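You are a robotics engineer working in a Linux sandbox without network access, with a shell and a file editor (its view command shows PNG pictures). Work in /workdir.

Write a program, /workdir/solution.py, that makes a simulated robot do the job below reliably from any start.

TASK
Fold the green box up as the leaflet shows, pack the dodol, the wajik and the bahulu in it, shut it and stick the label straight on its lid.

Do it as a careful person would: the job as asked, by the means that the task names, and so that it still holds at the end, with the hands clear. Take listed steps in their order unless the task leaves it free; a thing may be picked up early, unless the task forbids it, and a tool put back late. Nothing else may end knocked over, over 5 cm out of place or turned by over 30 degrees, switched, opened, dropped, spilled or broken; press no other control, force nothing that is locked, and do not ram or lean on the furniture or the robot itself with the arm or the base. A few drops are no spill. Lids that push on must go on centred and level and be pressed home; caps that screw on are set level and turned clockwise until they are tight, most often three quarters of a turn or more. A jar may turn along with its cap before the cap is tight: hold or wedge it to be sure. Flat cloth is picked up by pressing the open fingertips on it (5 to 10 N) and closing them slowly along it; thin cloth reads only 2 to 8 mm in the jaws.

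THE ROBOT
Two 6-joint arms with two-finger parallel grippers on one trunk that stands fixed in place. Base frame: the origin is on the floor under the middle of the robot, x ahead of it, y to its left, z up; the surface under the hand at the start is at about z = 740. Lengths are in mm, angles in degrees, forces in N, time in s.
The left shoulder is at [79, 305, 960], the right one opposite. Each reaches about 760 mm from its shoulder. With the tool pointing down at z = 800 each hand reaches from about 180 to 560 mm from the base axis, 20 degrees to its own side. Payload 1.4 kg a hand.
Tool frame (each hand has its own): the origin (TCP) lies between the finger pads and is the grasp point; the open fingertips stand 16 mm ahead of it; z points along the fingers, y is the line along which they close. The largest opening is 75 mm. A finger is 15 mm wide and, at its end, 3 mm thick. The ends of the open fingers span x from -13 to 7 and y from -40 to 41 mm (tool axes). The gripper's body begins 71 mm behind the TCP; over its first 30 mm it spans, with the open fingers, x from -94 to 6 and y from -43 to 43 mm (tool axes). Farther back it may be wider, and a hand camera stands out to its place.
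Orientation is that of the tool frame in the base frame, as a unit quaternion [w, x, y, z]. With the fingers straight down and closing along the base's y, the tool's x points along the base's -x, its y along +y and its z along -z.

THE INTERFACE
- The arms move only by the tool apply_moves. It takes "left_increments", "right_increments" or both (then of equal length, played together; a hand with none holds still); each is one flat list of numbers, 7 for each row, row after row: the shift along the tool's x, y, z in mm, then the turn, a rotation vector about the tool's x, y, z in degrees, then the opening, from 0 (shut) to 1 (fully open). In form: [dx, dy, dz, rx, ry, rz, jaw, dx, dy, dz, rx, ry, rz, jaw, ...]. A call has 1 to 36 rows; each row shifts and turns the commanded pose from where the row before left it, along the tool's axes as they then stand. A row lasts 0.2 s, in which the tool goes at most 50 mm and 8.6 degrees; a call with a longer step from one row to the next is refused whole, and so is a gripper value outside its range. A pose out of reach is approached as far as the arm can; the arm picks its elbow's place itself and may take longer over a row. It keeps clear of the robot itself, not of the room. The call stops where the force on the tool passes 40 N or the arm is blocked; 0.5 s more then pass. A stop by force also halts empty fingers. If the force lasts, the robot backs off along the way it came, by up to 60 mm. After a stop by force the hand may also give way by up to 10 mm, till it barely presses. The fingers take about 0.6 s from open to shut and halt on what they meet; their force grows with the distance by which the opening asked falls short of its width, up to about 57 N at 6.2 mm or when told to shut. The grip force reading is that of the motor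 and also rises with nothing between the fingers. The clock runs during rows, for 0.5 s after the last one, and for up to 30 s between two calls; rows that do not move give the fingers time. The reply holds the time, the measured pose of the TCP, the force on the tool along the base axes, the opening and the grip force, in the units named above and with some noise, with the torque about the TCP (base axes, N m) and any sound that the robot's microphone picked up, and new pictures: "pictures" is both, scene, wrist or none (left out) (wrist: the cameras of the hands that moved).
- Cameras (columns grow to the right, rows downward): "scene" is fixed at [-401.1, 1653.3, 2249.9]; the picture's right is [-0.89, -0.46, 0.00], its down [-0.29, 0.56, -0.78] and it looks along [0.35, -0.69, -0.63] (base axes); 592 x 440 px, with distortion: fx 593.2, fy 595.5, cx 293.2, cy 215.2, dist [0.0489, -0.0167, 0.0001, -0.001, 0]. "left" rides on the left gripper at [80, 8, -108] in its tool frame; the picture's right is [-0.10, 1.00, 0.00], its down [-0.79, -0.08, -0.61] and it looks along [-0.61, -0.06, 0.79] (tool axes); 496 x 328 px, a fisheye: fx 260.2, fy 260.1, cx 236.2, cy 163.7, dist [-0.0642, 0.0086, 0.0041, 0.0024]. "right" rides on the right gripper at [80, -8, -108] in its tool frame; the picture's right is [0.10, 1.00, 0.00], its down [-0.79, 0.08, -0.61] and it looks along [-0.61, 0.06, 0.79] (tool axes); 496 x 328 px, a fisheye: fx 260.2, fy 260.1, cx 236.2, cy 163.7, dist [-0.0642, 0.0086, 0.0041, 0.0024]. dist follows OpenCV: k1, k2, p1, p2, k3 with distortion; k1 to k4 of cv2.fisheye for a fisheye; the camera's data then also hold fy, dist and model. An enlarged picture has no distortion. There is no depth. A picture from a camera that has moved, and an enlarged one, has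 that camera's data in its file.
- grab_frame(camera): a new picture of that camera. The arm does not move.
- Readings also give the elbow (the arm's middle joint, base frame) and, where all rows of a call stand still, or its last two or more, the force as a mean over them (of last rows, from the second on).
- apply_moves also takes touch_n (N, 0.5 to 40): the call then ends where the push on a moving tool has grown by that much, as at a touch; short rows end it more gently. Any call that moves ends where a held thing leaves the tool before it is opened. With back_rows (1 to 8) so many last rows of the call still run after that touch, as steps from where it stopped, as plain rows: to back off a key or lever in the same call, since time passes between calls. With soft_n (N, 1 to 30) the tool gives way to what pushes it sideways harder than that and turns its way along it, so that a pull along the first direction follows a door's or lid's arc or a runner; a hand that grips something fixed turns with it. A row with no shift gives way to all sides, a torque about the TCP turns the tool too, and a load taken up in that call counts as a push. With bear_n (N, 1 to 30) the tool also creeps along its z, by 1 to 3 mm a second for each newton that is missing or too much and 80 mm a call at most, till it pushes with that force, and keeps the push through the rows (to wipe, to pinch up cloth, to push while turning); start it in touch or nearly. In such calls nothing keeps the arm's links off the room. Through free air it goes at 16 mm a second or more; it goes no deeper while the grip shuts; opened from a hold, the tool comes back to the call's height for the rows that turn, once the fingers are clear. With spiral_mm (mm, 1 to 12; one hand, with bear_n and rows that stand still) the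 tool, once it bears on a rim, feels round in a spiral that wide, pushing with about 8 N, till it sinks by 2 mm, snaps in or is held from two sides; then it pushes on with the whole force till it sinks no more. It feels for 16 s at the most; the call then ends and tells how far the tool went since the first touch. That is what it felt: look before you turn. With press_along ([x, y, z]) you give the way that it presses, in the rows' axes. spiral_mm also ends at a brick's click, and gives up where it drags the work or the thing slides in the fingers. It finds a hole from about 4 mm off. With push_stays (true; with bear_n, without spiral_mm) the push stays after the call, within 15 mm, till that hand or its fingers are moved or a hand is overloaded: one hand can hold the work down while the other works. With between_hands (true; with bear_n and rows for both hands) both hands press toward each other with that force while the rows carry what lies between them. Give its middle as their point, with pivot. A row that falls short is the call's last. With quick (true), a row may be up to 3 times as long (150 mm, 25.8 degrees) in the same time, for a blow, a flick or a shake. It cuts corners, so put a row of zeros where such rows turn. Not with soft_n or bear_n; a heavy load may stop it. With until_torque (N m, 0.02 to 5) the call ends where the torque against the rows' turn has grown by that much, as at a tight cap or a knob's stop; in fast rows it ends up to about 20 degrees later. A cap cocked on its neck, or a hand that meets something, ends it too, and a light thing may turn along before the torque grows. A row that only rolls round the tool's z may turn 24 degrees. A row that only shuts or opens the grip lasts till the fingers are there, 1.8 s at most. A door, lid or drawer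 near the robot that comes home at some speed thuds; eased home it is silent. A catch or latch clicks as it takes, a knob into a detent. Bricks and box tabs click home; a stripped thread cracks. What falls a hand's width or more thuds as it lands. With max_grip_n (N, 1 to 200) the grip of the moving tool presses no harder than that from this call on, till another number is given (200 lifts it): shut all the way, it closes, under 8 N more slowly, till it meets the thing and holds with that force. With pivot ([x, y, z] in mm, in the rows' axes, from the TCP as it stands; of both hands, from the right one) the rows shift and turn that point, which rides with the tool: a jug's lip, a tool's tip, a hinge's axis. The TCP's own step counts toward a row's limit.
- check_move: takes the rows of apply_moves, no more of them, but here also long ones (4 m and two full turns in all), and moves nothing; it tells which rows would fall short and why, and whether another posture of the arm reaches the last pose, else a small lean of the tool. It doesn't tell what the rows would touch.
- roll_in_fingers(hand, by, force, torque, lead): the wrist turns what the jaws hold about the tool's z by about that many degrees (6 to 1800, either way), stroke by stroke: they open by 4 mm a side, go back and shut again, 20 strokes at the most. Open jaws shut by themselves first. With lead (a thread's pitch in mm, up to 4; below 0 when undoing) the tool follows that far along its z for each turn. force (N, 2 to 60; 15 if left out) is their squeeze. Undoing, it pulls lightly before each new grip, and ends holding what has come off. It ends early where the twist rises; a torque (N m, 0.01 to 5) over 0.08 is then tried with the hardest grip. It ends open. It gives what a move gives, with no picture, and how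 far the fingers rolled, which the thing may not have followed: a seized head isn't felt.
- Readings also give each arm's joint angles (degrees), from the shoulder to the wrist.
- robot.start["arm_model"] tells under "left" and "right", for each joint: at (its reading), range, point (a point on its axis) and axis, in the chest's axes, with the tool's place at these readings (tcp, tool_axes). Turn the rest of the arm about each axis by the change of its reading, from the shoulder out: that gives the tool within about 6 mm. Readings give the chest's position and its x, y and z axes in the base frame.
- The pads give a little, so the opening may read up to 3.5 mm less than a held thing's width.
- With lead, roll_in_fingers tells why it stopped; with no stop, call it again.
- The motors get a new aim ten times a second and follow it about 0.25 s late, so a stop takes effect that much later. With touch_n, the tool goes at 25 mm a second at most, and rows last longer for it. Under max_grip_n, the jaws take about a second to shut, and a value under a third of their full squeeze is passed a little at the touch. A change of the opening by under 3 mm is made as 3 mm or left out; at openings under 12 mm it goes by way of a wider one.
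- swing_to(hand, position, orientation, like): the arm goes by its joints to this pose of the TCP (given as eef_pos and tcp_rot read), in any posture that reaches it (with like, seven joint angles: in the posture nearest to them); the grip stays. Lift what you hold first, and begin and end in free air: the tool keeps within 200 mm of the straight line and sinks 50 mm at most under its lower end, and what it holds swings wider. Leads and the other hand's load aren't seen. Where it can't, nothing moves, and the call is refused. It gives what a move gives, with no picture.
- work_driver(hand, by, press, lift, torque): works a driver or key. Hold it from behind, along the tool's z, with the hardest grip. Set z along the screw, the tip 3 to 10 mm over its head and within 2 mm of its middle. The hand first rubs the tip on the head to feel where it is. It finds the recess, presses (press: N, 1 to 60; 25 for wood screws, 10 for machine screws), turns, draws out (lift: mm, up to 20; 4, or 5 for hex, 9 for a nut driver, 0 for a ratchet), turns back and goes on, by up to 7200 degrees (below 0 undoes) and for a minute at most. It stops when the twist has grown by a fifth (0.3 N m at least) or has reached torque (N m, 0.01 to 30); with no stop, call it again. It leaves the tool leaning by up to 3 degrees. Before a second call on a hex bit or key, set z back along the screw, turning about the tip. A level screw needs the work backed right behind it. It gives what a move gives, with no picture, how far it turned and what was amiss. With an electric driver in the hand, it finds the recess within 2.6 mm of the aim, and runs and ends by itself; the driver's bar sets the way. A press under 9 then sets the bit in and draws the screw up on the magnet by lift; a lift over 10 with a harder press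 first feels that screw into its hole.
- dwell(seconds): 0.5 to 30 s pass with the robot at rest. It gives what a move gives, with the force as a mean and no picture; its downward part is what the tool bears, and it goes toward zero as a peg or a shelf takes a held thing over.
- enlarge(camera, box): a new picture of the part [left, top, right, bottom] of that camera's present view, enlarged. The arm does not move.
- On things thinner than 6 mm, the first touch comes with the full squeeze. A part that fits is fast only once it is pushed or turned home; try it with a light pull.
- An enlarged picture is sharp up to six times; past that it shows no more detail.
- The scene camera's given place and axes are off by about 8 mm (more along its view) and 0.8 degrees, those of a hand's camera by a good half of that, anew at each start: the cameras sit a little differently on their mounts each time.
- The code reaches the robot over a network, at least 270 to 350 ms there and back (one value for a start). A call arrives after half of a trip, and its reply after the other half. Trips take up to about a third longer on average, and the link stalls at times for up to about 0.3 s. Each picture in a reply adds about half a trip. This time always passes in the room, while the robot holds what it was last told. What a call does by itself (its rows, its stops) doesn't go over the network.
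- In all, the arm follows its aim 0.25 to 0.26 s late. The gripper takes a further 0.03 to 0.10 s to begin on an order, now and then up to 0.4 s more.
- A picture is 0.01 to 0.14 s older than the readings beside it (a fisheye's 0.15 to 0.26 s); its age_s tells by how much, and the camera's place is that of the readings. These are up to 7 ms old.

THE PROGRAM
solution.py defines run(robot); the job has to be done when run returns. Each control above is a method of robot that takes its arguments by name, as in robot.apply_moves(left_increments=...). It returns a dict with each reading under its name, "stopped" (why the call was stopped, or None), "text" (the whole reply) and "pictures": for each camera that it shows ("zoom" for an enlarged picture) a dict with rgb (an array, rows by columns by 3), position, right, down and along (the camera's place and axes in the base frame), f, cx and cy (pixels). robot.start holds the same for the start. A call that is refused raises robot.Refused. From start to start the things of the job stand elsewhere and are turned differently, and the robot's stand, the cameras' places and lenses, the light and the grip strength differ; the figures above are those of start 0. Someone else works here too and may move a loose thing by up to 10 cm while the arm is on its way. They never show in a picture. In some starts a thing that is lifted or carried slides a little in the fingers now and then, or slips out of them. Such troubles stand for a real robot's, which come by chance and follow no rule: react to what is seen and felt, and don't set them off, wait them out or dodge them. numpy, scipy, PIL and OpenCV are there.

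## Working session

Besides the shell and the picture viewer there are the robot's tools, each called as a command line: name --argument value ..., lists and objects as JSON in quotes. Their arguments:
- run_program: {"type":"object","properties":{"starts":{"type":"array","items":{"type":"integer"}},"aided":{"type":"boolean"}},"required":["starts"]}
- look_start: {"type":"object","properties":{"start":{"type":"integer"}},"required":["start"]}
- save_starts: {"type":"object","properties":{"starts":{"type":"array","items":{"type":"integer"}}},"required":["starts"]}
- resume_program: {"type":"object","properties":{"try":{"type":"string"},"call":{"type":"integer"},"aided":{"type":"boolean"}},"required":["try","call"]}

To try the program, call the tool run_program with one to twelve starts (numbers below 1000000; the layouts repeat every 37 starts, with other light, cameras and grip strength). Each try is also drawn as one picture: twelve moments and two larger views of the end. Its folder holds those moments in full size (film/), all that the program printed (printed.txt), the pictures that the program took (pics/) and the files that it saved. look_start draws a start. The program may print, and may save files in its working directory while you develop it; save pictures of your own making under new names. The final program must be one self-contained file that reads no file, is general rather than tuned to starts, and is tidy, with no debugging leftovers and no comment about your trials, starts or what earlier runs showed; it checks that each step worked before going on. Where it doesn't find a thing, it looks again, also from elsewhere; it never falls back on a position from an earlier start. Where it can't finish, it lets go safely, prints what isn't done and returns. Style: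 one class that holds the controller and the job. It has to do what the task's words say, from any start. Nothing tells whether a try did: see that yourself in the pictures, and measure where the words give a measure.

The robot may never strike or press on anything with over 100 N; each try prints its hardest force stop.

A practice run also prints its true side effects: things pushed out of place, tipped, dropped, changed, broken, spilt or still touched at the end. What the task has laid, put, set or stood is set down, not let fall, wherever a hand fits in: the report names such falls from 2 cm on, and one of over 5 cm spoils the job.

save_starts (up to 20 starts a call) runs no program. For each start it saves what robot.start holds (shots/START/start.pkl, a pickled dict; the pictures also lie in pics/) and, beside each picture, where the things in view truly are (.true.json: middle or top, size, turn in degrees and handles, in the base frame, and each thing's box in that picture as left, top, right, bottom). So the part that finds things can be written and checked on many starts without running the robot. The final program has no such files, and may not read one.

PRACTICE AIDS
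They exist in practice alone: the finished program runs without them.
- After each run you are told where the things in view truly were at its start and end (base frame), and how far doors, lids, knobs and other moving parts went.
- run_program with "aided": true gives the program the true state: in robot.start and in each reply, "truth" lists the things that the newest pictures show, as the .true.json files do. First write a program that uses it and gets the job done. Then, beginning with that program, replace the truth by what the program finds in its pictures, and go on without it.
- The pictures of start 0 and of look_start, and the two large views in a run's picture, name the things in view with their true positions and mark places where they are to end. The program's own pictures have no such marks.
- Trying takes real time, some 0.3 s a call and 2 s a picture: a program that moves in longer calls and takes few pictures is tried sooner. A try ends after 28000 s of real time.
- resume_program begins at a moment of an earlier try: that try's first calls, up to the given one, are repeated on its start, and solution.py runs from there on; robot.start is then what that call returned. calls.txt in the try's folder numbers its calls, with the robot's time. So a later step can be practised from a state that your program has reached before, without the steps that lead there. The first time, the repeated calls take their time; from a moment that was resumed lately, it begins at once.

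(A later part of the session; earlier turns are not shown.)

```bash
cd /workdir && cat src/40_fold.py
```

```text
    # ---------------------------------------------------------------- folding

    @staticmethod
    def set_by(rest, angle, seconds=0):
        """Where a crease rests after it has been held at an angle."""
        slack = YIELD * np.exp(-seconds / CREEP)
        return min(rest, SET_SHARE * (angle + slack)) if angle < -slack else max(rest, SET_SHARE * (angle - slack))

    def moment(self, name, angle, rest=None):
        """The moment (N mm) that holds a crease at an angle."""
        return CREASE * self.panels[name].length * (angle - self.set_by(self.angles[name] if rest is None else rest, angle))

    def flap_angle(self, name):
        return self.angles[name] + (self.angles[name.replace("inner", "top")] if "inner" in name else 0)

    @staticmethod
    def flap_at(name, angle):
        """The crease angles that turn a flap. An inner wall turns about two creases."""
        top = angle ** 3 / 180 ** 2 / 2
        return {name: angle - top, name.replace("inner", "top"): top} if "inner" in name else {name: angle}

    def ears(self, name):
        return [child for child, panel in self.panels.items() if panel.parent == name and "ear" in child]

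    def kin(self, name):
        """The panels that fingers may touch when they take a flap."""
        return [name, self.panels[name].parent, *self.ears(name)]

    def lever_step(self, name, top):
        """One finger presses on a flat flap's crease, the other takes its edge, and the hand tips it up."""
        panel, (length, spots) = self.panels[name], FLAPS[name]
        spot, flip, lean = choices(spots, (1, -1), (0, 8, -8))
        crease, x = panel.hinge + panel.axis * spot[:, None] + Z * HALF_CARD, panel.axis * flip[:, None]
        turns = aimed(-Z * cos(lean[:, None]) + x * sin(lean[:, None]), x)
        outward = np.sign(turns[:, :, 1] @ panel.way)
        rest = max(self.flap_angle(name), 0)
        depth = length * sin(rest)

        def on(angle, along, up=0, jaw=None, share=1.0, **more):
            heel = along * (np.exp(1j * np.radians(angle)) if along > 0 else 1)
            span = length * np.exp(1j * np.radians(angle)) - heel
            jaw = jaw or np.sqrt(abs(span) ** 2 - depth ** 2)
            tilt = np.degrees(np.angle(span) - np.arcsin(depth / abs(span))) - 3
            at = np.c_[-6.3 * np.sign(lean), -outward * jaw / 2, 0 * lean]
            goal = placed(spin(panel.axis, tilt) @ turns, crease + panel.way * heel.real + Z * (heel.imag + up), at)
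            return to(goal, jaw=jaw, at=at * (1, share, 1), angles={name: angle}, **more)

        start, share = length * cos(rest) + 6.5 - OPEN, self.random.uniform(0.5, 0.75)
        lift = [on(rest + top * t, min(start + 2.5, -3) * (1 - t)) for t in np.linspace(0, 1, 7)[1:]]
        step = self.step(
            "lever " + name, self.lever, abs(lean) / 1.5, self.kin(name),
            above=[on(rest, start, 50, OPEN)], near=[on(rest, start, 9, OPEN)],
            press=[on(rest, start, 0, OPEN, 0.2, force=-3 * Z, rows=2), to(rows=2),
                   on(rest, start, 0, OPEN, share, force=-LEVER_PRESS * Z, rows=2), on(rest, start + 2.5, share=share, rows=4)],
            lift=lift, leave=[on(rest + top, -6, 0, OPEN, force=0 * Z, rows=2), on(rest + top / 2, -8, 8, OPEN), on(rest + 8, start, 60, OPEN)])
        step.phases["lift"] = [dict(way, jaw=0) for way in [dict(step.phases["press"][-1], rows=2), *lift]]
        step.seconds = 10 * (top < 40)
        step.after, step.disturbs = {name: self.set_by(rest, rest + top, step.seconds)}, self.ears(name)
        return step

    def lever(self, job):
        self.begin(job)
        self.play(job, "near")
        self.settle(job.hand)
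        self.play(job, "press", max_grip_n=200)
        self.play(job, "lift", max_grip_n=self.random.uniform(9, 12.5))
        if job.step.seconds:
            self.wait(job.step.seconds)
        self.play(job, "leave", max_grip_n=200)

    def pinch_ways(self, name, spots, leans, angle=90.0, depth=30.0, held=False):
        """Waypoints that close a hand on a raised flap and stand it at an angle; the grip on it; the costs."""
        panel, rest = self.panels[name], self.flap_angle(name)
        length = FLAPS[name][0]
        spot, flip, lean = choices(spots, (1, -1), leans)
        x = panel.axis * flip[:, None]
        turns = aimed(-panel.way * cos(lean[:, None]) + x * sin(lean[:, None]), x)
        outward = -np.sign(turns[:, 2, 1])
        frame = self.folded(self.flap_at(name, angle))[name]

        def at_edge(a, deep, jaw, clear=0, **more):
            edge = carry(self.folded(self.flap_at(name, a))[name], panel.hinge + panel.way * length + panel.axis * spot[:, None])
            at = np.c_[-6.3 * np.sign(lean), outward * (jaw / 2 - clear), 0 * lean]
            return to(placed(frame[:3, :3] @ turns, edge - frame[:3, :3] @ panel.way * deep, at), jaw=jaw,
                      angles=self.flap_at(name, a), **more)

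        if rest < angle - 22:
            depth = min(depth, length * sin(rest))
            stages = np.linspace(rest, angle, 2 + int((angle - rest) / 11))[:-1]
            spans = depth / np.tan(np.radians(stages + 90 - angle))
            wide = min(spans[0] + 28, OPEN)
            ways = [at_edge(rest, deep, wide, 12) for deep in (-22, depth)]
            ways += [at_edge(a, depth, min(span + 4, wide - 8), -1.5, force=-FLIP_PRESS * Z, rows=2) for a, span in zip(stages, spans)]
        else:
            slant = depth * np.tan(np.radians(min(rest - angle, 55)))
            ways = [at_edge(rest, deep, 36 + abs(slant), 18 + max(slant, 0)) for deep in (-22, depth)]
        ways += [at_edge(angle, depth, 0, rows=3), to(force=-PINCH_PRESS * Z * (not held), rows=2)]
        return ways, inv(frame) @ ways[-2]["goal"], abs(lean) / 5 + abs(angle - 90) / 8

    def pinch(self, job):
        self.play(job, "pinch", max_grip_n=200)
        if not 0.8 < self.width(job.hand) < 6:
            raise Snag("the flap is not in the fingers")
        planned = self.arms[job.hand].goal
        off = self.where(job.hand)[:3, 3] - planned[:3, 3]
        job.place, job.slip = shift(off * (1, 1, 0)) @ job.place, shift(planned[2, :3] * off[2])

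    def letting_go(self, name, grip, angles):
        frame = self.folded(angles)[name]
        along = frame[:3, :3] @ self.panels[name].way
        return [to(frame @ grip, jaw=0, angles=angles, force=0 * Z), to(jaw=34, rows=2), to(shift(along * 55) @ frame @ grip)]

    def fold_step(self, name, peak, seconds, angle):
        """A hand pinches a raised flap and bends it over, against the table."""
        ways, grip, costs = self.pinch_ways(name, FLAPS[name][1], (0, 15, -15, 30, -30, 42, -42), angle)
        rest = self.set_by(self.flap_angle(name), peak - 15 * ("inner" in name), seconds)

        def at(a):
            angles = self.flap_at(name, a)
            frame = self.folded(angles)[name]
            moment = self.moment(name, angles[name]) * (a > rest)
            hinge = carry(inv(grip), self.panels[name].hinge + self.panels[name].axis * (grip[:, :3, 3] @ self.panels[name].axis)[:, None, None])
            lever = (inv(frame @ grip)[:, :3, :3] @ self.panels[name].way) * -moment / PINCH_PRESS
            return to(frame @ grip, jaw=0, angles=angles, force=-PINCH_PRESS * Z, at=hinge[:, 0] + lever)

        loose = max(min(angle, rest + 35), rest)
        step = self.step(
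            f"fold {name} {peak}", self.fold, costs, self.kin(name), above=ways[:1], pinch=ways[1:],
            over=[at(a) for a in np.linspace(angle, peak, 2 + int((peak - angle) / 14))[1:]],
            back=[at(a) for a in np.linspace(peak, loose, 2 + int((peak - loose) / 20))[1:]],
            leave=self.letting_go(name, grip, self.flap_at(name, loose)))
        step.seconds, step.after = seconds, self.flap_at(name, rest)
        step.disturbs = self.ears(name)
        return step

    def fold(self, job):
        self.begin(job)
        self.pinch(job)
        self.play(job, "over")
        if job.step.seconds:
            self.settle(job.hand, times=1, within=4)
            self.wait(job.step.seconds)
        self.play(job, "back")
        self.play(job, "leave")

    def handles(self):
        """Grips on the standing flaps, by which the box can be slid."""
        steps = []
        for name, (_, spots) in FLAPS.items():
            parent = self.folded()[self.panels[name].line[-2 - ("inner" in name)]]
            if self.flap_angle(name) > 30 and parent[2, 2] > cos(12):
                for angle in (90, 70) if self.flap_angle(name) < 70 else (90,):
                    ways, grip, costs = self.pinch_ways(name, spots, (0, 17, -17, 32, -32), angle)
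                    steps.append(self.step("slide by " + name, self.slide, costs, self.kin(name), above=ways[:1], pinch=ways[1:],
                                           leave=self.letting_go(name, grip, self.flap_at(name, angle))))
                    steps[-1].after = self.flap_at(name, self.set_by(self.flap_angle(name), angle, 8))
        return steps

    def against(self, name, angles, turns, points):
        """Poses in which shut fingers lie against the outer face of a panel, and how far they had to give way."""
        panel, frame = self.panels[name], self.folded(angles)[name]
        goals = pose(turns, carry(frame, points))
        balls, radii = carry(inv(frame) @ goals, self.fingers[:, :3]), self.fingers[:, 3]
        inside = (balls[..., :2] @ panel.normals.T < panel.limits + radii[:, None]).all(-1)
        depth = np.where(inside, balls[..., 2] + radii, 0).max(-1)
        goals = shift(-frame[:3, 2] * depth[:, None]) @ goals
        goals[:, 2, 3] = np.maximum(goals[:, 2, 3], 8)
        return goals, depth

    def push_step(self, name, peak, seconds):
        """Shut fingers push a standing flap over, while the other hand holds the box."""
        panel, rest = self.panels[name], self.angles[name]
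        if "ear" in name:
            radius, spots = 38, (86 * np.sign(panel.outline[0, 1]) * panel.axis[1],)
        else:
            radius, spots = FLAPS[name][0] - 16, FLAPS[name][1]
        turns, tilts = uprights((14, 28, 40))
        k, spot, follow = choices(range(len(turns)), spots, (0, 0.45) if "ear" in name else (0,))
        axis = self.folded()[name][:3, :3] @ panel.axis
        points = (panel.hinge + panel.way * radius + panel.axis * spot[:, None]) * (1, 1, 0)
        after = self.set_by(rest, peak, seconds)
        depths = []

        def at(a, clear=0, up=0, share=None):
            goals, depth = self.against(name, {name: a}, spin(axis, follow * (a - peak)) @ turns[k], points)
            normal = self.folded({name: a})[name][:3, 2]
            depths.append(depth)
            force = self.moment(name, a) if share is None else self.moment(name, peak) * share
            return to(shift(Z * up - unit(normal * (1, 1, 0.01)) * clear) @ goals, jaw=0, angles={name: a}, force=normal * force / radius)

        start, angles = [at(rest, 14, 65), at(rest, 14)], np.linspace(rest, peak, 10)
        over = [at(a) for a in angles]
        step = self.step(
            "push " + name, self.push, tilts[k] / 5 + np.max(depths, 0) / 3, (name,), True, above=start[:1],
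            over=start[1:] + over,
            leave=[at(after + (peak - after) * t, share=t) for t in (0.66, 0.33, 0)] + [at(after - 4, 8, share=0), at(after - 4, 8, 65, 0)])
        step.holds, step.after = dict(over=seconds), {name: after}
        return step

    def push(self, job):
        self.begin(job)
        self.hold(job)
        self.bend(job)

    def linked(self, name, grip, angles, rests, press=0.0):
        """A waypoint for a hand that holds a panel and bends the parallel creases that lead to it."""
        frames, axis = self.folded(angles), self.panels[name].axis
        rests.update({k: self.set_by(rest, angles[k]) for k, rest in rests.items()})
        hinges = np.array([carry(frames[k], self.panels[k].hinge) for k in rests])
        moments = np.array([self.moment(k, angles[k], rest) for k, rest in rests.items()])
        levers, goal = np.cross(axis, hinges[-1] - hinges), frames[name] @ grip
        force = np.linalg.solve(levers.T @ levers + 150 * np.eye(3), levers.T @ (moments - moments[-1]) - 150 * press * Z)
        point = hinges[-1] + np.cross(force, axis) * moments[-1] / max(force @ force, 4) + axis * (goal[:, :3, 3] @ axis)[:, None]
        return to(goal, jaw=0, angles=angles, force=force, at=carry(inv(goal), point[:, None])[:, 0])

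    def tuck_step(self, title, slope, routes):
        """A hand takes the tuck and by it bends the back wall and the lid.

        A route is a time to hold and its stops: the angles of back wall and lid, and how steeply the tuck stands.
        """
        rests = {name: self.angles[name] for name in ("back", "lid", "tuck")}
        here = np.array([rests["back"], rests["lid"], slope])

        def angles(back, lid, slope):
            return {"back": back, "lid": lid, "tuck": slope - back - lid}

        def through(seconds, *stops):
            nonlocal here
            stops = np.array([here, *stops])
            here = stops[-1]
            ways = [self.linked("tuck", grip, angles(*stop), rests) for a, b in zip(stops, stops[1:])
                    for stop in np.linspace(a, b, 2 + int(norm(b - a) / 26))[1:]]
            rests.update({name: self.set_by(rest, angles(*here)[name], seconds) for name, rest in rests.items()})
            return ways

        ways, grip, costs = self.pinch_ways("tuck", (0, 28, -28, 52, -52), (0, 14, -14, 28, -28), angles(*here)["tuck"], 34, True)
        phases = {name: through(*route) for name, route in routes.items()}
        after = {name: rests[name] for name in ("back", "lid")}
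        leave = through(0, (*after.values(), np.clip(sum(rests.values()), slope - 10, slope + 20)))
        step = self.step(title, self.bend_by_pinch, costs + abs(slope - 90) / 8, ("tuck",), True, above=ways[:1], pinch=ways[1:],
                         **phases, leave=leave + self.letting_go("tuck", grip, angles(*here)))
        step.after, step.disturbs = after, ["tuck", *self.ears("back")]
        step.holds = {name: route[0] for name, route in routes.items()}
        return step

    def lid_step(self, slope):
        """Pushes the tuck along the table, so that back wall and lid buckle up and the lid is bent backward."""
        routes = dict(lift=(4, (62, 6, slope + 15)), down=(0, (12, -12, slope), (26, -40, slope))) if self.angles["lid"] > -20 else {}
        return self.tuck_step("lid back", slope, dict(routes, over=(10, (58, -87, slope), (86, -119, slope))))

    def back_step(self, slope, high):
        """Bends the back wall over the floor, with the lid for a strut."""
        return self.tuck_step("back wall", slope, dict(over=(WALL_TIME, (100, -58, (slope + high) / 2), (126, -62, high), (143, -68, high))))

    def bend_by_pinch(self, job):
        self.begin(job)
        self.hold(job)
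        self.pinch(job)
        self.bend(job)

    def raise_step(self, side, slope):
        """A hand pinches an inner wall and stands its outer wall up."""
        name, outer = side + " inner", side + " outer"
        ways, grip, costs = self.pinch_ways(name, (0, 22, -22), (0, 15, -15, 30, -30))
        fold = self.flap_angle(name)

        def at(a, top):
            return {outer: a, **self.flap_at(name, top - a)}

        rests = {k: self.angles[k] for k in (outer, name)}
        over = [self.linked(name, grip, at(92 * t, 90 + (slope - 90) * t), rests, PINCH_PRESS) for t in np.linspace(0, 1, 8)[1:]]
        rest = self.set_by(0, 92, 4)
        step = self.step(
            "raise " + side, self.bend_by_pinch, costs + (120 - slope) / 3, (name,), True, above=ways[:1], pinch=ways[1:],
            over=over, leave=self.letting_go(name, grip, at(rest + 4, min(rest + fold, slope))))
        step.holds, step.after = dict(over=4), {outer: rest}
        return step

    def roll_step(self, side, deep):
        """One finger rolls the inner wall in, the other backs the outer wall, and both squeeze the tabs home."""
        name, outer = side + " inner", side + " outer"
        panel, fold, start = self.panels[name], self.flap_angle(name), self.angles[outer]
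        spot, flip, lean, tilt = choices((0, 12, -12, 24, -24), (1, -1), (0, 12, -12, 24, -24), (25, 15))
        x = panel.axis * flip[:, None]
        turns = aimed(-Z * cos(lean[:, None]) + x * sin(lean[:, None]), x)
        inward = -np.sign(turns[:, :, 1] @ panel.way)

        def at(a, bent, radius, jaw, share, force, clear=0, up=0, **more):
            angles = {outer: a, **self.flap_at(name, bent)}
            frame = self.folded(angles)[name]
            point = carry(frame, (panel.hinge + panel.way * radius + panel.axis * spot[:, None]) * (1, 1, 0))
            tip = np.c_[-6.3 * np.sign(lean), inward * (jaw / 2 + 2.7 * (a + bent < 170)), 0 * lean]
            goal = placed(spin(panel.axis, -tilt * share) @ turns, point + panel.way * clear + Z * up, tip)
            return to(goal, jaw=jaw, angles=angles, at=tip, force=frame[:3, 2] * force * 0.4 * (1 if jaw > 50 else Z), **more)

        step = self.step(
            "roll " + side, self.roll, abs(lean) / 4 + abs(spot) / 7 + (25 - tilt) / 3, (name, outer, side + " top", f"{side} front ear", f"{side} back ear"), True,
            above=[at(start, fold, 38, 66, 1, 0, 14, 45)],
            over=[at(start, fold, 38, 66, 1, 0, 14), at((start + 80) / 2, fold + 8, 38, 66, 1, 1.5), at(80, max(fold + 16, 60), 38, 66, 1, 2.5),
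                  at(85, max(fold + 20, 80), 38, 66, 1, 4), at(88, 100, 38, 66, 1, 5)],
            down=[at(90, 104, 38, 46, 1, 5, rows=3), at(90, 120, 38, 43, 0.6, 5, rows=2), at(90, 136, 40, 37, 0.3, 5, rows=2),
                  at(90, 152, 40, 28, 0, 5, rows=2), at(90, 166, (40 + deep) / 2, 20, 0, 4, rows=2), at(90, 174, deep, 14, 0, 2, rows=2)],
            squeeze=[at(90, 180, deep, 10, 0, 0), to(jaw=0, force=-4 * Z, rows=4)],
            leave=[to(jaw=30, force=0 * Z, rows=2), at(90, 180, deep, 30, 0, 0, -10, 75)])
        step.after = {outer: 90, **self.flap_at(name, 180)}
        return step

    def roll(self, job):
        self.begin(job)
        self.hold(job)
        for phase in ("over", "down", "squeeze", "leave"):
            self.play(job, phase, max_grip_n=200)
        self.end(job)

    def flap_steps(self, name, enough, peak=0, seconds=0):
        """The steps, each with its rank, that bring a flap nearer to standing."""
        angle = self.flap_angle(name)
        if angle > enough:
            return []
        if angle < 13:
            return [(rank, self.lever_step, name, top) for rank, top in ((2, 48), (4, 38), (12, 28))]
        steps = [(0, self.fold_step, name, peak, seconds, tilt) for tilt in (90, 72)]
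        if angle < 38:
            steps += [(rank, self.fold_step, name, top, 0, tilt) for rank, top in ((3, 110), (3.5, 92)) for tilt in (90, 72)]
        else:
            steps.append((1, self.push_step, name, peak, seconds))
        return steps

    def folding_steps(self):
        """The steps that can come next, each with its rank. There are none once the tray stands."""
        a, steps = self.angles, []

        def inners(enough):
            return [step for h in HANDS if a[h + " outer"] < 20 for step in self.flap_steps(h + " inner", enough, 115, 0)]

        if a["back"] < 13:
            steps = inners(35) + self.flap_steps("front", 79, 142, WALL_TIME) + self.flap_steps("tuck", 70, 140, FLAP_TIME)
            steps += [step for h in HANDS for step in self.flap_steps(h + " wing", 82, 150, FLAP_TIME)]
        if all(a[h + " outer"] < 20 for h in HANDS):
            if not steps and a["lid"] > -45:
                steps = [(0, self.lid_step, slope) for slope in (90, 104, 78)]
            if not steps and a["back"] < 79:
                steps = [(0, self.back_step, *slopes) for slopes in ((84, 116), (100, 112), (70, 100), (84, 100))]
            steps = steps or self.flap_steps("front", 79, 142, WALL_TIME)
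        steps = steps or [(0, self.push_step, name, 143, 10) for name in a
                                        if "ear" in name and a[name] < 73 and a[name.split()[0] + " outer"] < 20]
        for side in HANDS if not steps else ():
            if a[side + " outer"] < 40:
                steps += [(0, self.raise_step, side, slope) for slope in (120, 100)]
            elif self.flap_angle(side + " inner") < 170:
                steps += [(0, self.roll_step, side, 48), (1, self.roll_step, side, 36)]
        return [(rank, make(*args)) for rank, make, *args in steps]

    def advance(self, steps, move=False):
        """Does the best of some steps that can be done. Where there is no good one, or if told to, it moves the box."""
        ranked = sorted(((rank + 3 * self.failures.get(step.title, 0), step) for rank, step in steps), key=lambda s: s[0])

        def first(steps):
            return next(filter(None, (self.arrange(step, self.box) for step in steps if not move)), None)

        safe = self.box_room(self.box[None])[0, -2:].min() > -20
        job = (safe and first(step for rank, step in ranked if rank < 10) or self.shift_for([step for rank, step in steps if rank < 10])
               or first(step for rank, step in ranked))
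        if not job:
            raise Snag("no step can be done with the box where it is")
        before = dict(self.angles)
        try:
            job.step.run(job)
        except Snag as snag:
            self.recover(snag)
        self.inspect(job.hand, job.step.after, job.step.disturbs)
        if hasattr(job, "way"):
            self.failures = {}
        elif all(abs(self.angles[name] - before[name]) < 3 for name in job.step.after):
            self.failures[job.step.title] = self.failures.get(job.step.title, 0) + 1
```

```bash
cd /workdir && cat src/50_pack.py src/60_work.py src/99_run.py; cat ex/dev.py ex/x2.py; cat mk.sh ck.sh sm.sh
```

```text
    # ---------------------------------------------------------------- packing

    def sweet_step(self, title, name, places, costs, jaws, grips=None):
        """A hand comes down to a sweet at one of some places (box frame), changes its opening and goes up again."""
        leans, offsets = choices(GRIP_LEANS, GRIP_OFFSETS)
        k, grip = choices(range(len(places)), range(len(leans)) if grips is None else grips)
        lean = leans[grip]
        goals = places[k] @ placed(spin(Z, 90) @ spin(Y, 180 + lean), np.c_[0 * lean, offsets[grip], 3 + 0 * lean],
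                                   np.c_[6.3 * np.sign(lean), 0 * lean, 0 * lean])
        lift = shift(0, 0, 85 if title == "put" else 55)
        step = self.step(f"{title} the {name}", self.put, costs[k] + abs(lean) / 4 + abs(offsets[grip]) / 3, (name,),
                         above=[to(lift @ goals, jaw=jaws[0])], near=[to(shift(0, 0, 24) @ goals, step=25)], down=[to(goals, step=8)],
                         jaw=[to(jaw=jaws[1], rows=2)], up=[to(shift(0, 0, 24) @ goals, step=12), to(lift @ goals, step=25)])
        step.grips, step.name = grip, name
        return step

    def takes(self, name, askew=False):
        """The jobs that take a sweet off the table, the best first. Askew, the fingers turn it as they close."""
        yaw, roll = choices((0, 16, -16, 32, -32), (0, 9, -9)) if askew else np.zeros((2, 1))
        turns = pose(spin(Z, yaw) @ spin(Y, roll), np.outer(abs(roll) / 2.6, Z))
        places = inv(self.box) @ self.things[name][1] @ np.vstack([turns, pose(spin(Z, 180)) @ turns])
        step = self.sweet_step("take", name, places, np.tile(abs(yaw) / 2 + abs(roll), 2), (OPEN if askew else 68, SWEET[0]))
        return sorted((job for h in HANDS for job in self.variants(step, h, self.box, 0, 90)), key=lambda job: job.cost)

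    def take(self, job):
        """Takes a sweet with a light grip, after a last look at it from above."""
        h, name = job.hand, job.step.name
        planned, job.slip, job.holding = self.things[name][1], np.eye(4), False
        self.reach(h, self.box @ job.step.goals[job.index, 0], job.step.jaws[job.index, 0], job.body)
        view = self.shoot(h)
        seen = view.found.get(name)
        if seen is None and self.sweet_at(view, name, carry(planned, np.outer((-34, -27, 27, 34), Y) + SWEET * Z)).sum() > 1:
            seen = planned
        if seen is None or norm(seen[:3, 3] - planned[:3, 3]) > 20:
            raise Snag(f"the {name} is not where it was")
        turn = wrap(2 * (heading(seen) - heading(planned))) / 2
        job.place = planar(*seen[:2, 3], heading(planned) + turn) @ inv(planned) @ self.box
        for phase in ("near", "down"):
            self.play(job, phase)
            self.settle(h)
        self.arms[h].load = 30
        self.play(job, "jaw", max_grip_n=SWEET_GRIP)
        self.note(name, None)
        self.check_grip(h, name)
        self.play(job, "up")
        self.check_grip(h, name)

    def check_grip(self, h, name):
        if not SWEET[0] - 8 < self.width(h) < SWEET[0] + 5:
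            self.arms[h].load = 0
            raise Snag(f"the {name} is not in the fingers")

    def sweet_at(self, view, name, points):
        """Whether a view shows a sweet's wrapper at each of some points."""
        return sample(np.float32(self.wrappers(view)[name]), project(view.camera, carry(inv(self.eye(view)), points)), 0) > 0.5

    def slipped(self, job, view):
        """How far the sweet has slid along itself in the fingers, from where its nearer end is seen."""
        h, step = job.hand, job.step
        sweet = self.where(h) @ inv(step.goals[job.index, 2]) @ step.places[job.index]
        way = np.sign(carry(inv(sweet), self.eye(view)[:3, 3])[1])
        offs = np.arange(-18.0, 19)
        height = SWEET[2] * (abs(carry(inv(sweet), self.eye(view)[:3, 3])[1]) < SWEET[1] / 2)
        seen = self.sweet_at(view, step.name, carry(sweet, np.outer(way * (SWEET[1] / 2 + offs), Y) + height * Z))
        return sweet[:3, 1] * way * (offs[seen].max() + 0.5 if seen.any() else 0)

    def put(self, job):
        """Sets down the sweet that a hand carries."""
        h, a = job.hand, self.arms[job.hand]
        self.begin(job)
        self.check_grip(h, job.step.name)
        job.place = shift(-self.slipped(job, self.shoot(h)) * (1, 1, 0)) @ job.place
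        self.play(job, "near")
        self.settle(h)
        self.check_grip(h, job.step.name)
        self.play(job, "down")
        self.move({h: to(force=-1.5 * Z, rows=2)})
        self.note(job.step.name, job.place @ job.step.places[job.index] @ shift(0, 0, -job.step.places[job.index, 2, 3]))
        a.load = 0
        self.play(job, "jaw")
        self.play(job, "up")

    def put_step(self, name, places, costs, takes):
        """The step that sets a sweet down at one of some places, with the grips by which it can be taken."""
        places = np.vstack([places, places @ pose(spin(Z, 180))])
        grips = sorted({job.step.grips[job.index] for job in takes})
        step = self.sweet_step("put", name, places, np.tile(costs, 2), (SWEET[0], SWEET[0] + 9), grips)
        step.places = np.repeat(places, len(grips), 0)
        for h in HANDS:
            step.gaps[h][~np.isin(step.grips, [job.step.grips[job.index] for job in takes if job.hand == h])] = -1
        return step

    def free_spots(self):
        """Poses (box frame) on the free table near the left arm, and their costs."""
        x, y, yaw = choices(np.arange(self.table_edge + 80, 520, 45), range(120, 500, 45), range(0, 180, 45))
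        places = planar(x, y, yaw)
        blocks = [*self.obstacles.values(), *self.box_slabs().values(), block(self.box, np.array([200, 110, 3]))]
        room = np.min([box_distance(carry(inv(frame), places[:, :3, 3] + 30 * Z), low - 200 * Z, high) for frame, low, high in blocks], 0)
        costs = abs(np.hypot(x - 60, y - 300) - 360) / 10 - np.minimum(room, 130) / 4
        best = np.argsort(costs + 999 * (room < 55))[:16]
        return inv(self.box) @ places[best], costs[best]

    def shift_sweet(self, take, put):
        """Takes a sweet and sets it down. If that fails with it still held, sets it down on the table."""
        try:
            self.take(take)
            put.step.run(put)
        except Snag as snag:
            if self.arms[take.hand].load:
                with suppress(Snag):
                    self.check_grip(take.hand, take.step.name)
            self.recover(snag)
            self.inspect(take.hand, {})
            for step in (put.step, self.put_step(take.step.name, *self.free_spots(), [take])) * 2:
                step.gaps[take.hand][step.grips != take.step.grips[take.index]], step.gaps[OTHER[take.hand]][:] = -1, -1
                job = self.arms[take.hand].load and self.arrange(step, self.box)
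                with suppress(Snag):
                    job and self.put(job)

    def spread_step(self, x):
        """Shut fingers go down between the sweets and open, to make room for one more."""
        y, flip, lean = choices((4, 14, -6), (1, -1), (0, 12, -12, 24, -24))
        goals = placed(spin(Z, 90 * flip) @ spin(Y, 180 + lean), np.c_[x + 0 * y, y, 8 + 0 * y],
                       np.c_[6.3 * np.sign(lean) - 4, 0 * y, 0 * y])
        return self.step("make room", self.play_all, abs(lean) / 4 + abs(y - 4), tuple(SWEETS), above=[to(shift(0, 0, 80) @ goals, jaw=OPEN)],
                         near=[to(jaw=0, rows=3), to(shift(0, 0, 22) @ goals, step=25)], down=[to(goals, step=8)],
                         spread=[to(jaw=jaw, rows=2) for jaw in (20, 32, 44, 56)] + [to(jaw=40, rows=2), to(shift(0, 0, 80) @ goals)])

    def play_all(self, job):
        self.begin(job)
        for phase in list(job.step.phases)[1:]:
            self.play(job, phase, max_grip_n=200)
            if phase == "near":
                self.settle(job.hand)

    def pack(self, name):
        """One try at bringing a sweet into the box, or a step toward it."""
        if self.packed:
            self.view_of("left", self.box, np.array([160, 80, 0]), (230, 300))
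        xs = np.arange(-34.0, 35)
        ends = [carry(spot, np.outer((-42, 0, 42), Y))[:, 0] for other, spot in self.packed.items() if other != name]
        room = np.min([abs(xs[:, None] - end).min(1) - SWEET[0] / 2 for end in ends] or [99 - xs], 0)
        x, room = xs[room.argmax()], room.max()
        if 6 < room < 30 and self.failures.get("make room", 0) < 3:
            self.advance([(0, self.spread_step(x))])
            return
        self.seek(name)
        if name in self.packed:
            return
        takes = self.takes(name)
        slot = planar(x, 3, 0, 2 * HALF_CARD + SWEET[2] * (room < 26))
        step = takes and self.put_step(name, slot[None], np.zeros(1), takes)
        if not step or max(step.gaps[h].max() for h in HANDS) <= 0:
            takes = takes or self.takes(name, askew=True)
            if not takes:
                self.obstacles[name] = block(self.things[name][1], np.array([170, 170, 200]))
                step = self.spread_step(0)
                return self.advance([(0, step)], move=True)
            step = self.put_step(name, *self.free_spots(), takes[:6])
        put = self.arrange(step, self.box)
        if not put:
            return self.advance([(0, step)], move=True)
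        self.shift_sweet(next(job for job in takes if job.hand == put.hand and job.step.grips[job.index] == step.grips[put.index]), put)
        self.seek(name)

    # ---------------------------------------------------------------- shutting

    def shut_step(self, tilt):
        """The rear finger swings the lid over; the front one bends the tuck in behind the front wall."""
        spot, flip, lean = choices((0, 30, -30, 55, -55), (1, -1), (0, 14, -14, 28, -28))
        x, start = X * flip[:, None], self.angles["lid"]
        turns = spin(X, tilt) @ aimed(-Z * cos(lean[:, None]) + x * sin(lean[:, None]), x)
        across, down = spin(X, tilt) @ Y, spin(X, tilt) @ -Z

        def at(lid, radius, tuck=None, clear=0, up=0, press=1.0, **more):
            angles = {"lid": lid, "tuck": tuck or self.angles["tuck"]}
            frames = self.folded(angles)
            along, normal = frames["lid"][:3, 1], frames["tuck"][:3, 2]
            corner = carry(frames["lid"], self.panels["tuck"].hinge * Y + HALF_CARD * Y)
            rear = corner + radius * (down if along @ across > 0 else -along)
            jaw = (rear - corner) @ normal / (across @ normal) if tuck else OPEN
            tip = np.c_[-6.3 * np.sign(lean), np.sign(turns[:, 1, 1]) * jaw / 2, 0 * lean]
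            return to(placed(turns, rear + across * clear + Z * up + X * spot[:, None], tip), jaw=jaw, at=tip, angles=angles,
                      force=frames["lid"][:3, 2] * press, **more)

        def radius(lid):
            return np.interp(lid, (-45, 30), (22, 42))

        first = min(start, 40)
        step = self.step(
            "shut the lid", self.shut, abs(lean) / 4 + abs(spot) / 12 + abs(tilt - 14) / 3, ("lid", "tuck"), True,
            above=[at(first, radius(first), None, 8, 70, 0)],
            over=[at(first, radius(first), None, 8, 0, 0)] + [at(lid, radius(lid)) for lid in np.linspace(first, 44, 2 + int((44 - first) / 13))],
            tuck=[at(46, 42, 100, rows=3), at(48, 42, 118, rows=3)],
            down=[at(lid, 42, tuck, rows=2) for lid, tuck in ((54, 118), (60, 118), (66, 116), (71, 110))],
            home=[at(73, 38, rows=3), at(82, 28, rows=2), at(90, 22, press=3, rows=2), at(90, 22, press=14, rows=3), to(rows=2)],
            leave=[at(90, 22, press=0, rows=2), at(90, 22, None, 0, 60, 0)])
        step.after, step.disturbs, step.hold = {"lid": 90}, ["tuck"], 10.0
        return step

    def shut(self, job):
        self.begin(job)
        self.hold(job)
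        for phase in ("over", "tuck", "down", "home", "leave"):
            self.play(job, phase, max_grip_n=200)
            if phase == "tuck":
                self.settle(job.hand)
        self.end(job)

    def press_step(self, title, points, force):
        """Shut fingertips press straight down on some points, one after the other."""
        turns, tilts = uprights()
        ways = []
        for point in points:
            ways += [to(pose(turns, point + 9 * Z), force=0 * Z, rows=2), to(pose(turns, point), force=-2 * Z),
                     to(force=-force * Z, rows=2), to(rows=2), to(pose(turns, point + 9 * Z), force=0 * Z, rows=2)]
        return self.step(title, self.play_all, tilts / 3, tuple(self.panels), above=[to(pose(turns, points[0] + 70 * Z), jaw=OPEN)],
                         near=[to(jaw=0, rows=3), to(pose(turns, points[0] + 15 * Z))], press=ways,
                         leave=[to(pose(turns, points[-1] + 70 * Z))])

    # ---------------------------------------------------------------- labelling

    @staticmethod
    def label_grips(places):
        """Poses of a hand that holds the end of a label at some places; their slopes, and which finger is below."""
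        k, slope, flip = choices(range(len(places)), (45, 35, 55, 65), (1, -1))
        turns = aimed(Y * cos(slope[:, None]) - Z * sin(slope[:, None]), X * flip[:, None])
        return places[k], pose(turns, -LABEL_GRIP * Y), slope, flip

    def peel_step(self):
        """A hand pinches the end of the label that stands out from the feeder, and draws the label off."""
        places, grips, slopes, flips = self.label_grips((inv(self.box) @ self.things["label"][1])[None])
        step = self.step("peel the label", self.peel, abs(slopes - 40) / 2, ("label", "feeder"),
                         above=[to(places @ grips @ shift(0, 0, -60), jaw=44)], near=[to(places @ grips @ shift(0, 0, -25))],
                         on=[to(places @ grips)], pinch=[to(jaw=22, rows=2), to(places @ grips @ shift(0, 0, -1), jaw=0, rows=4)],
                         off=[to(places @ shift(0, -back, up) @ grips, step=6) for back, up in ((6, 8), (18, 30), (30, 85))])
        step.flips = flips
        return step

    def peel(self, job):
        h = job.hand
        job.place, job.slip, job.holding = self.box, np.eye(4), False
        self.reach(h, self.box @ job.step.goals[job.index, 0], job.step.jaws[job.index, 0], job.body)
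        for phase in ("near", "on"):
            self.play(job, phase)
            self.settle(h)
        self.play(job, "pinch", max_grip_n=200)
        self.play(job, "off")

    def lay_step(self, peels, middle=LID):
        """The label's free end is set on the lid and the rest lowered after it; the other hand holds it while the fingers leave."""
        places, grips, slopes, flips = self.label_grips(planar(*middle[:2], np.array([0, 180]), middle[2]))
        free = LABEL[1] / 2 + LABEL_GRIP

        def at(angle, up=0, back=0, jaw=0, **more):
            lifts = np.c_[0 * slopes, free * (1 - cos(angle)) - back + jaw / 2 * sin(slopes),
                          free * sin(angle) + up + (3 + jaw / 2) * cos(slopes)]
            return to(places @ shift(lifts) @ grips, jaw=jaw, **more)

        step = self.step("lay the label", self.lay, abs(slopes - 45) / 2, tuple(self.panels), True,
                         above=[at(slopes, 40)], near=[at(slopes, 12)],
                         down=[at(slopes * share, step=6) for share in (1, 0.75, 0.5, 0.25, 0)] + [to(force=-2 * Z, rows=2)],
                         leave=[at(0 * slopes, 1, 0, 20, force=0 * Z, rows=3), at(0 * slopes, 3, 34, 20, step=5), at(0 * slopes, 60, 50, 20)])
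        step.spots, step.hold = [middle + (x, y, 0) for x in (0, 14, -14) for y in (-18, -6, 6, 18)], 7.0
        for h in HANDS:
            step.gaps[h][~np.isin(flips, [job.step.flips[job.index] for job in peels if job.hand == h])] = -1
        step.flips = flips
        return step

    def lay(self, job):
        self.begin(job)
        self.play(job, "near")
        self.settle(job.hand)
        self.play(job, "down")
        self.hold(job)
        self.play(job, "leave")
        self.end(job)

    # ---------------------------------------------------------------- the job

    def get_bearings(self):
        """Learns the errors of both arms from the flat blank, and finds the table's edge and the things."""
        views = [self.prepare(h, self.robot.start["pictures"][h]) for h in HANDS]
        for view in views:
            self.fit_mount(view)
            self.look(view.hand, view)
        for h in HANDS:
            self.park(OTHER[h])
            views += self.calibrate(h, 9)
            colours = np.vstack([view.rgb[::6, ::6].reshape(-1, 3) for view in views if view.hand == h])
            self.arms[h].white = np.median(colours[colours.min(1) > np.percentile(colours.min(1), 60)], 0)
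        self.table_edge = self.find_table_edge(views)
        back = max(self.table_edge + 460, carry(self.box, self.edges.points)[:, 0].max())
        self.obstacles["leaflet"] = (planar(back, 0, 0) @ pose(spin(Y, 20)), np.array([0, -600, 0]), np.array([200, 600, 300]))
        for view in views:
            self.notice(view)
        self.seek("label")
        for name in SWEETS:
            if name not in self.things:
                self.seek(name)


def run(robot):
    Packer(robot).work()

import os, pickle, re, time, traceback
np.set_printoptions(precision=1, suppress=True, linewidth=220)
START = int(re.findall(r'start(\d+)', os.getcwd() + 'start0')[0])
OUT = open('out.txt', 'w', buffering=1)
def short(k): return ''.join(w[0] for w in k.split()) if ' ' in k else k
def say(*a): __import__('builtins').print(*a, file=OUT)
class Spy:
    def __init__(s, robot):
        s.r, s.start, s.n, s.truth, s.Refused = robot, robot.start, 0, {}, robot.Refused
        s.note(robot.start)
    def note(s, r):
        s.fresh = {t['name']: t for t in r.get('truth', [])}; s.truth.update(s.fresh)
        for k, v in r.items():
            if ('sound' in k or 'heard' in k or 'micro' in k): say('   SOUND', k, v)
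            if 'out of reach' in k: say('   STOPPED', k, v)
        if r.get('stopped'): say('   STOPPED', r['stopped'])
        return r
    def __getattr__(s, k):
        f = getattr(s.r, k)
        def g(**kw): s.n += 1; return s.note(f(**kw))
        return g
class Dev(Packer):
    def __init__(s, robot):
        s.views = []; super().__init__(Spy(robot))
    def now(s, n): return s.robot.truth.get('green box ' + {'front': 'front wall', 'back': 'back wall', 'tuck': 'tuck flap'}.get(n, n.replace('inner', 'inner wall').replace('outer', 'outer wall').replace('top', 'wall top').replace('wing', 'lid wing')), {}).get('now', 0.0)
    def cheat(s):
        for n in list(s.panels)[1:]: s.angles[n] = s.now(n)
    def state(s, tag, *hs):
        o = f"[{s.robot.n}] {tag} t={s.reply['t']}"
        B = s.box
        for h in hs:
            M = s.where(h); o += f" | {h[0]} tip{carry(inv(B), M[:3, 3])} err{(M[:3, 3] - s.arms[h].goal[:3, 3]) @ B[:3, :3]} F{s.reply[h + '_wrist_force'] @ B[:3, :3]} w{s.width(h)}"
        tr = s.robot.fresh.values()
        say(o, *[f"B{t['centre'][0]:.0f},{t['centre'][1]:.0f},{t['centre'][2]:.0f},{t['yaw']:.0f},{t['tilt']}" for t in tr if t['name'] == 'green box'],
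            *[''.join(w[0] for w in t['name'].split()[2:]) + '=%.1f' % t['now'] for t in sorted(tr, key=lambda t: t['name']) if 'now' in t and abs(t['now']) > .5])
    def look(s, h, view=None, guesses=({},)):
        view = view or s.shoot(h); t = time.time(); n = len(s.box_places)
        a0, u0, b0 = dict(s.angles), dict(s.unsure), s.box_places[-1:]; f = super().look(h, view, guesses)
        s.views.append(dict(h=h, n=s.robot.n, reply={k: v for k, v in s.reply.items() if k not in ('pictures', 'text')}, camera=view.camera, q=view.q, truth=dict(s.robot.truth), angles=a0, unsure=u0, guesses=guesses, learnt={k: s.arms[k].learnt for k in HANDS}, box=b0, arms=view.arms, fit=f and dict(eye=f.eye, normal=f.normal, pull=f.pull), place=len(s.box_places) - 1))
        say(f"  look {h} [{s.robot.n}]", 'NONE' if f is None else f"hits {f.hits} {f.share:.2f} misfit {s.looks[-1].misfit:.0f} place {s.box_places[-1]} {'NEW' * (len(s.box_places) > n)} " + ' '.join(f'{short(k)}={v:.0f}({s.now(k):.0f})~{f.doubt[k]:.1f}' for k, v in f.angles.items() if abs(v - s.now(k)) > 3 or k in guesses[0]), f'{time.time() - t:.1f}s')
        return f
    def dump(s):
        pickle.dump(dict(views=s.views, start={k: v for k, v in s.robot.start.items()}, learnt={h: s.arms[h].learnt for h in HANDS}), open('log.pkl', 'wb'))
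def run(robot):
    p = Dev(robot)
    try: experiment(p)
    except Exception: say(traceback.format_exc())
    p.dump()
def _begin(s, job):
    g = job.step.goals[job.index, 0]
    say(f"=== {job.step.title} by {job.hand} t={s.reply['t']} cost {job.cost:.0f} along {g[:3, 2] * 10} box {s.box_places[-1]}", 'to %s' % np.r_[job.way[-1, :2, 3], heading(job.way[-1])] if hasattr(job, 'way') else ''); Packer.begin(s, job)
def _play(s, job, phase, scale=1.0, **o):
    Packer.play(s, job, phase, scale, **o); s.state(f'{phase} x{scale:.2f}', job.hand, *([job.holder.hand] if job.holder else []))
Dev.begin, Dev.play = _begin, _play
def _recover(s, e): say('SNAG', e); Packer.recover(s, e)
Dev.recover = _recover
def print(*a): pass

def truth_obstacles(p):
    T = p.robot.truth; off = np.eye(4)
    t = T.get('green box')
    if t: off = p.box @ inv(planar(*t['centre'][:2], t['yaw'])); off = shift(p.box[0, 3] - t['centre'][0], p.box[1, 3] - t['centre'][1], 0)
    for k in ('dodol', 'wajik', 'bahulu'):
        if k in T: p.obstacles[k] = (off @ planar(*T[k]['centre'][:2], T[k]['yaw']), np.array([-23, -42.5, 0]), np.array([23, 42.5, 18]))
    if 'label' in T:
        L = off @ planar(*T['label']['centre'][:2], T['label']['yaw'])
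        p.obstacles['feeder'] = (L, np.array([-60, -18, 0]), np.array([60, 104, 76]))
        p.obstacles['label'] = (L, np.array([-30, -40, 70]), np.array([30, 40, 78]))
    p.obstacles['leaflet'] = (planar(720, 0, 0) @ swing(np.zeros(3), Y, 25.), np.array([0, -150, 0]), np.array([60, 150, 220]))
    p.table_edge = 120
def start_up(p):
    views = {h: p.prepare(h, p.robot.start['pictures'][h]) for h in HANDS}
    for h in HANDS:
        a = p.arms[h]
        if 'err' in vars(p.robot.r): a.mean[12:18] = a.learnt[12:18] = p.robot.r.err[h][12:18] + p.random.normal(0, 1, 6) * np.repeat((.08, .5), 3); a.weight[12:18, 12:18] = np.diag(np.repeat((.1, .6), 3) ** -2.)
        else: say(p.fit_mount(views[h]))
        p.look(h, view=views[h])
    truth_obstacles(p)
    for h in HANDS: p.park(OTHER[h]); p.calibrate(h, 9); say(p.arms[h].learnt)
    truth_obstacles(p); t = p.robot.truth['green box']; p.offset = p.box @ inv(planar(*t['centre'][:2], t['yaw']))
def checkpoint(p, k):
    if 'err' in vars(p.robot.r):
        v, p.views = p.views, []; log = p.robot.r.__dict__.pop('log', None)
        pickle.dump((p.__dict__ | dict(robot=None), p.robot.r, p.robot.n), open(f'ck{k}.pkl', 'wb')); p.views = v; p.robot.r.log = log
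    else: pickle.dump((p.__dict__ | dict(robot=None, views=[]), p.robot.start, p.robot.truth, p.robot.n), open(f'ck{k}_call{p.robot.n}.pkl', 'wb')); p.dump()
def true_place(s):
    t = s.robot.truth['green box']; M = s.offset @ planar(*t['centre'][:2], t['yaw']); return np.r_[M[:2, 3], heading(M)]
def _inspect(s, h, after, disturbed=()):
    ok = Packer.inspect(s, h, after, disturbed); off = wrap(s.box_places[-1] - true_place(s))
    bad = {n: (round(s.angles[n]), round(s.now(n))) for n in list(s.panels)[1:] if 'top' not in n and abs(s.flap_angle(n) - s.now(n) - (s.now(n.replace('inner', 'top')) if 'inner' in n else 0)) > 9}
    if norm(off * (1, 1, 3)) > 12: bad['place'] = off
    if bad or not ok: say('   INSPECT', ok, bad)
    if bad: s.cheat(); s.unsure = dict.fromkeys(s.unsure, 2.); s.box_places.append(true_place(s)); s.adjust(); s.touched = True; s.look(h)
    return ok
Dev.inspect = _inspect
def experiment(p, first=0):
    if not first: start_up(p)
    snags = 0
    for k in range(int(first), int(first) + STEPS):
        checkpoint(p, k) if first != .1 or k else 0; t = time.time(); steps = p.folding_steps()
        if not steps: say('TRAY DONE'); break
        say(f'steps {k} {time.time() - t:.1f}s', [s.title for r, s in steps][:6])
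        try: p.advance(steps)
        except Exception as e:
            if not isinstance(e, Snag): say(traceback.format_exc())
            snags += 1
            try: p.recover(e); p.inspect('left', {})
            except Exception: say(traceback.format_exc())
        if snags > 4 or sum(p.failures.values()) > 6 or p.reply['t'] > LIMIT: break
LIMIT, STEPS = 800, 52
#!/bin/bash
# mk.sh [experiment]: builds solution.py
cd /workdir
if [ -z "$1" ]; then cat src/*.py > solution.py; else cat src/[0-8]*.py ex/dev.py ex/$1.py > solution.py; fi
python3 -m pyflakes solution.py 2>/dev/null; python3 -c "import ast;ast.parse(open('solution.py').read())"
#!/bin/bash
# fresh ck0 for some starts
cd /workdir; cp solution.py /tmp/keep.py; echo "STEPS = 1
def experiment(p, first=0): start_up(p); checkpoint(p, 0)" >> solution.py
for n in "$@"; do python3 sim/go.py $n & [ $(jobs -r | wc -l) -ge 2 ] && wait -n; done; wait; cp /tmp/keep.py solution.py
#!/bin/bash
# sm.sh file: one line per step
python3 - "$@" <<'PY'
import sys,re
for f in sys.argv[1:]:
    print('#',f); cur=''
    for l in open(f):
        l=l.rstrip()
        if l.startswith('==='):
            print(cur[:260]); m=re.match(r'=== (.*) by (\w)\w+ t=(\d+)\S* cost (\S+) along (\[.*?\]) box (\[.*?\])(.*)',l); cur=f"{m[3]} {m[1]} {m[2]} {re.sub(r'[.]\d','',' '.join((m[6]+m[7]).split()))}"; n=None
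        elif re.match(r'\[\d+\] (near|pinch|first|over)',l) and n is None: n=re.match(r'\[(\d+)',l)[1]; cur+=f' c{n}'
        elif 'look' in l and '~' in l and 'NEW' in l: cur+=' | '+' '.join(re.findall(r'\w+=\S+\)',l))
        elif 'NONE' in l: cur+=' NONE'
        elif any(k in l for k in ('SNAG','SIM ','STOPPED','SOUND','Error','DONE')): cur+=' !'+' '.join(l.split()).replace('SIM ','')[:70]
    print(cur[:400])
PY
```

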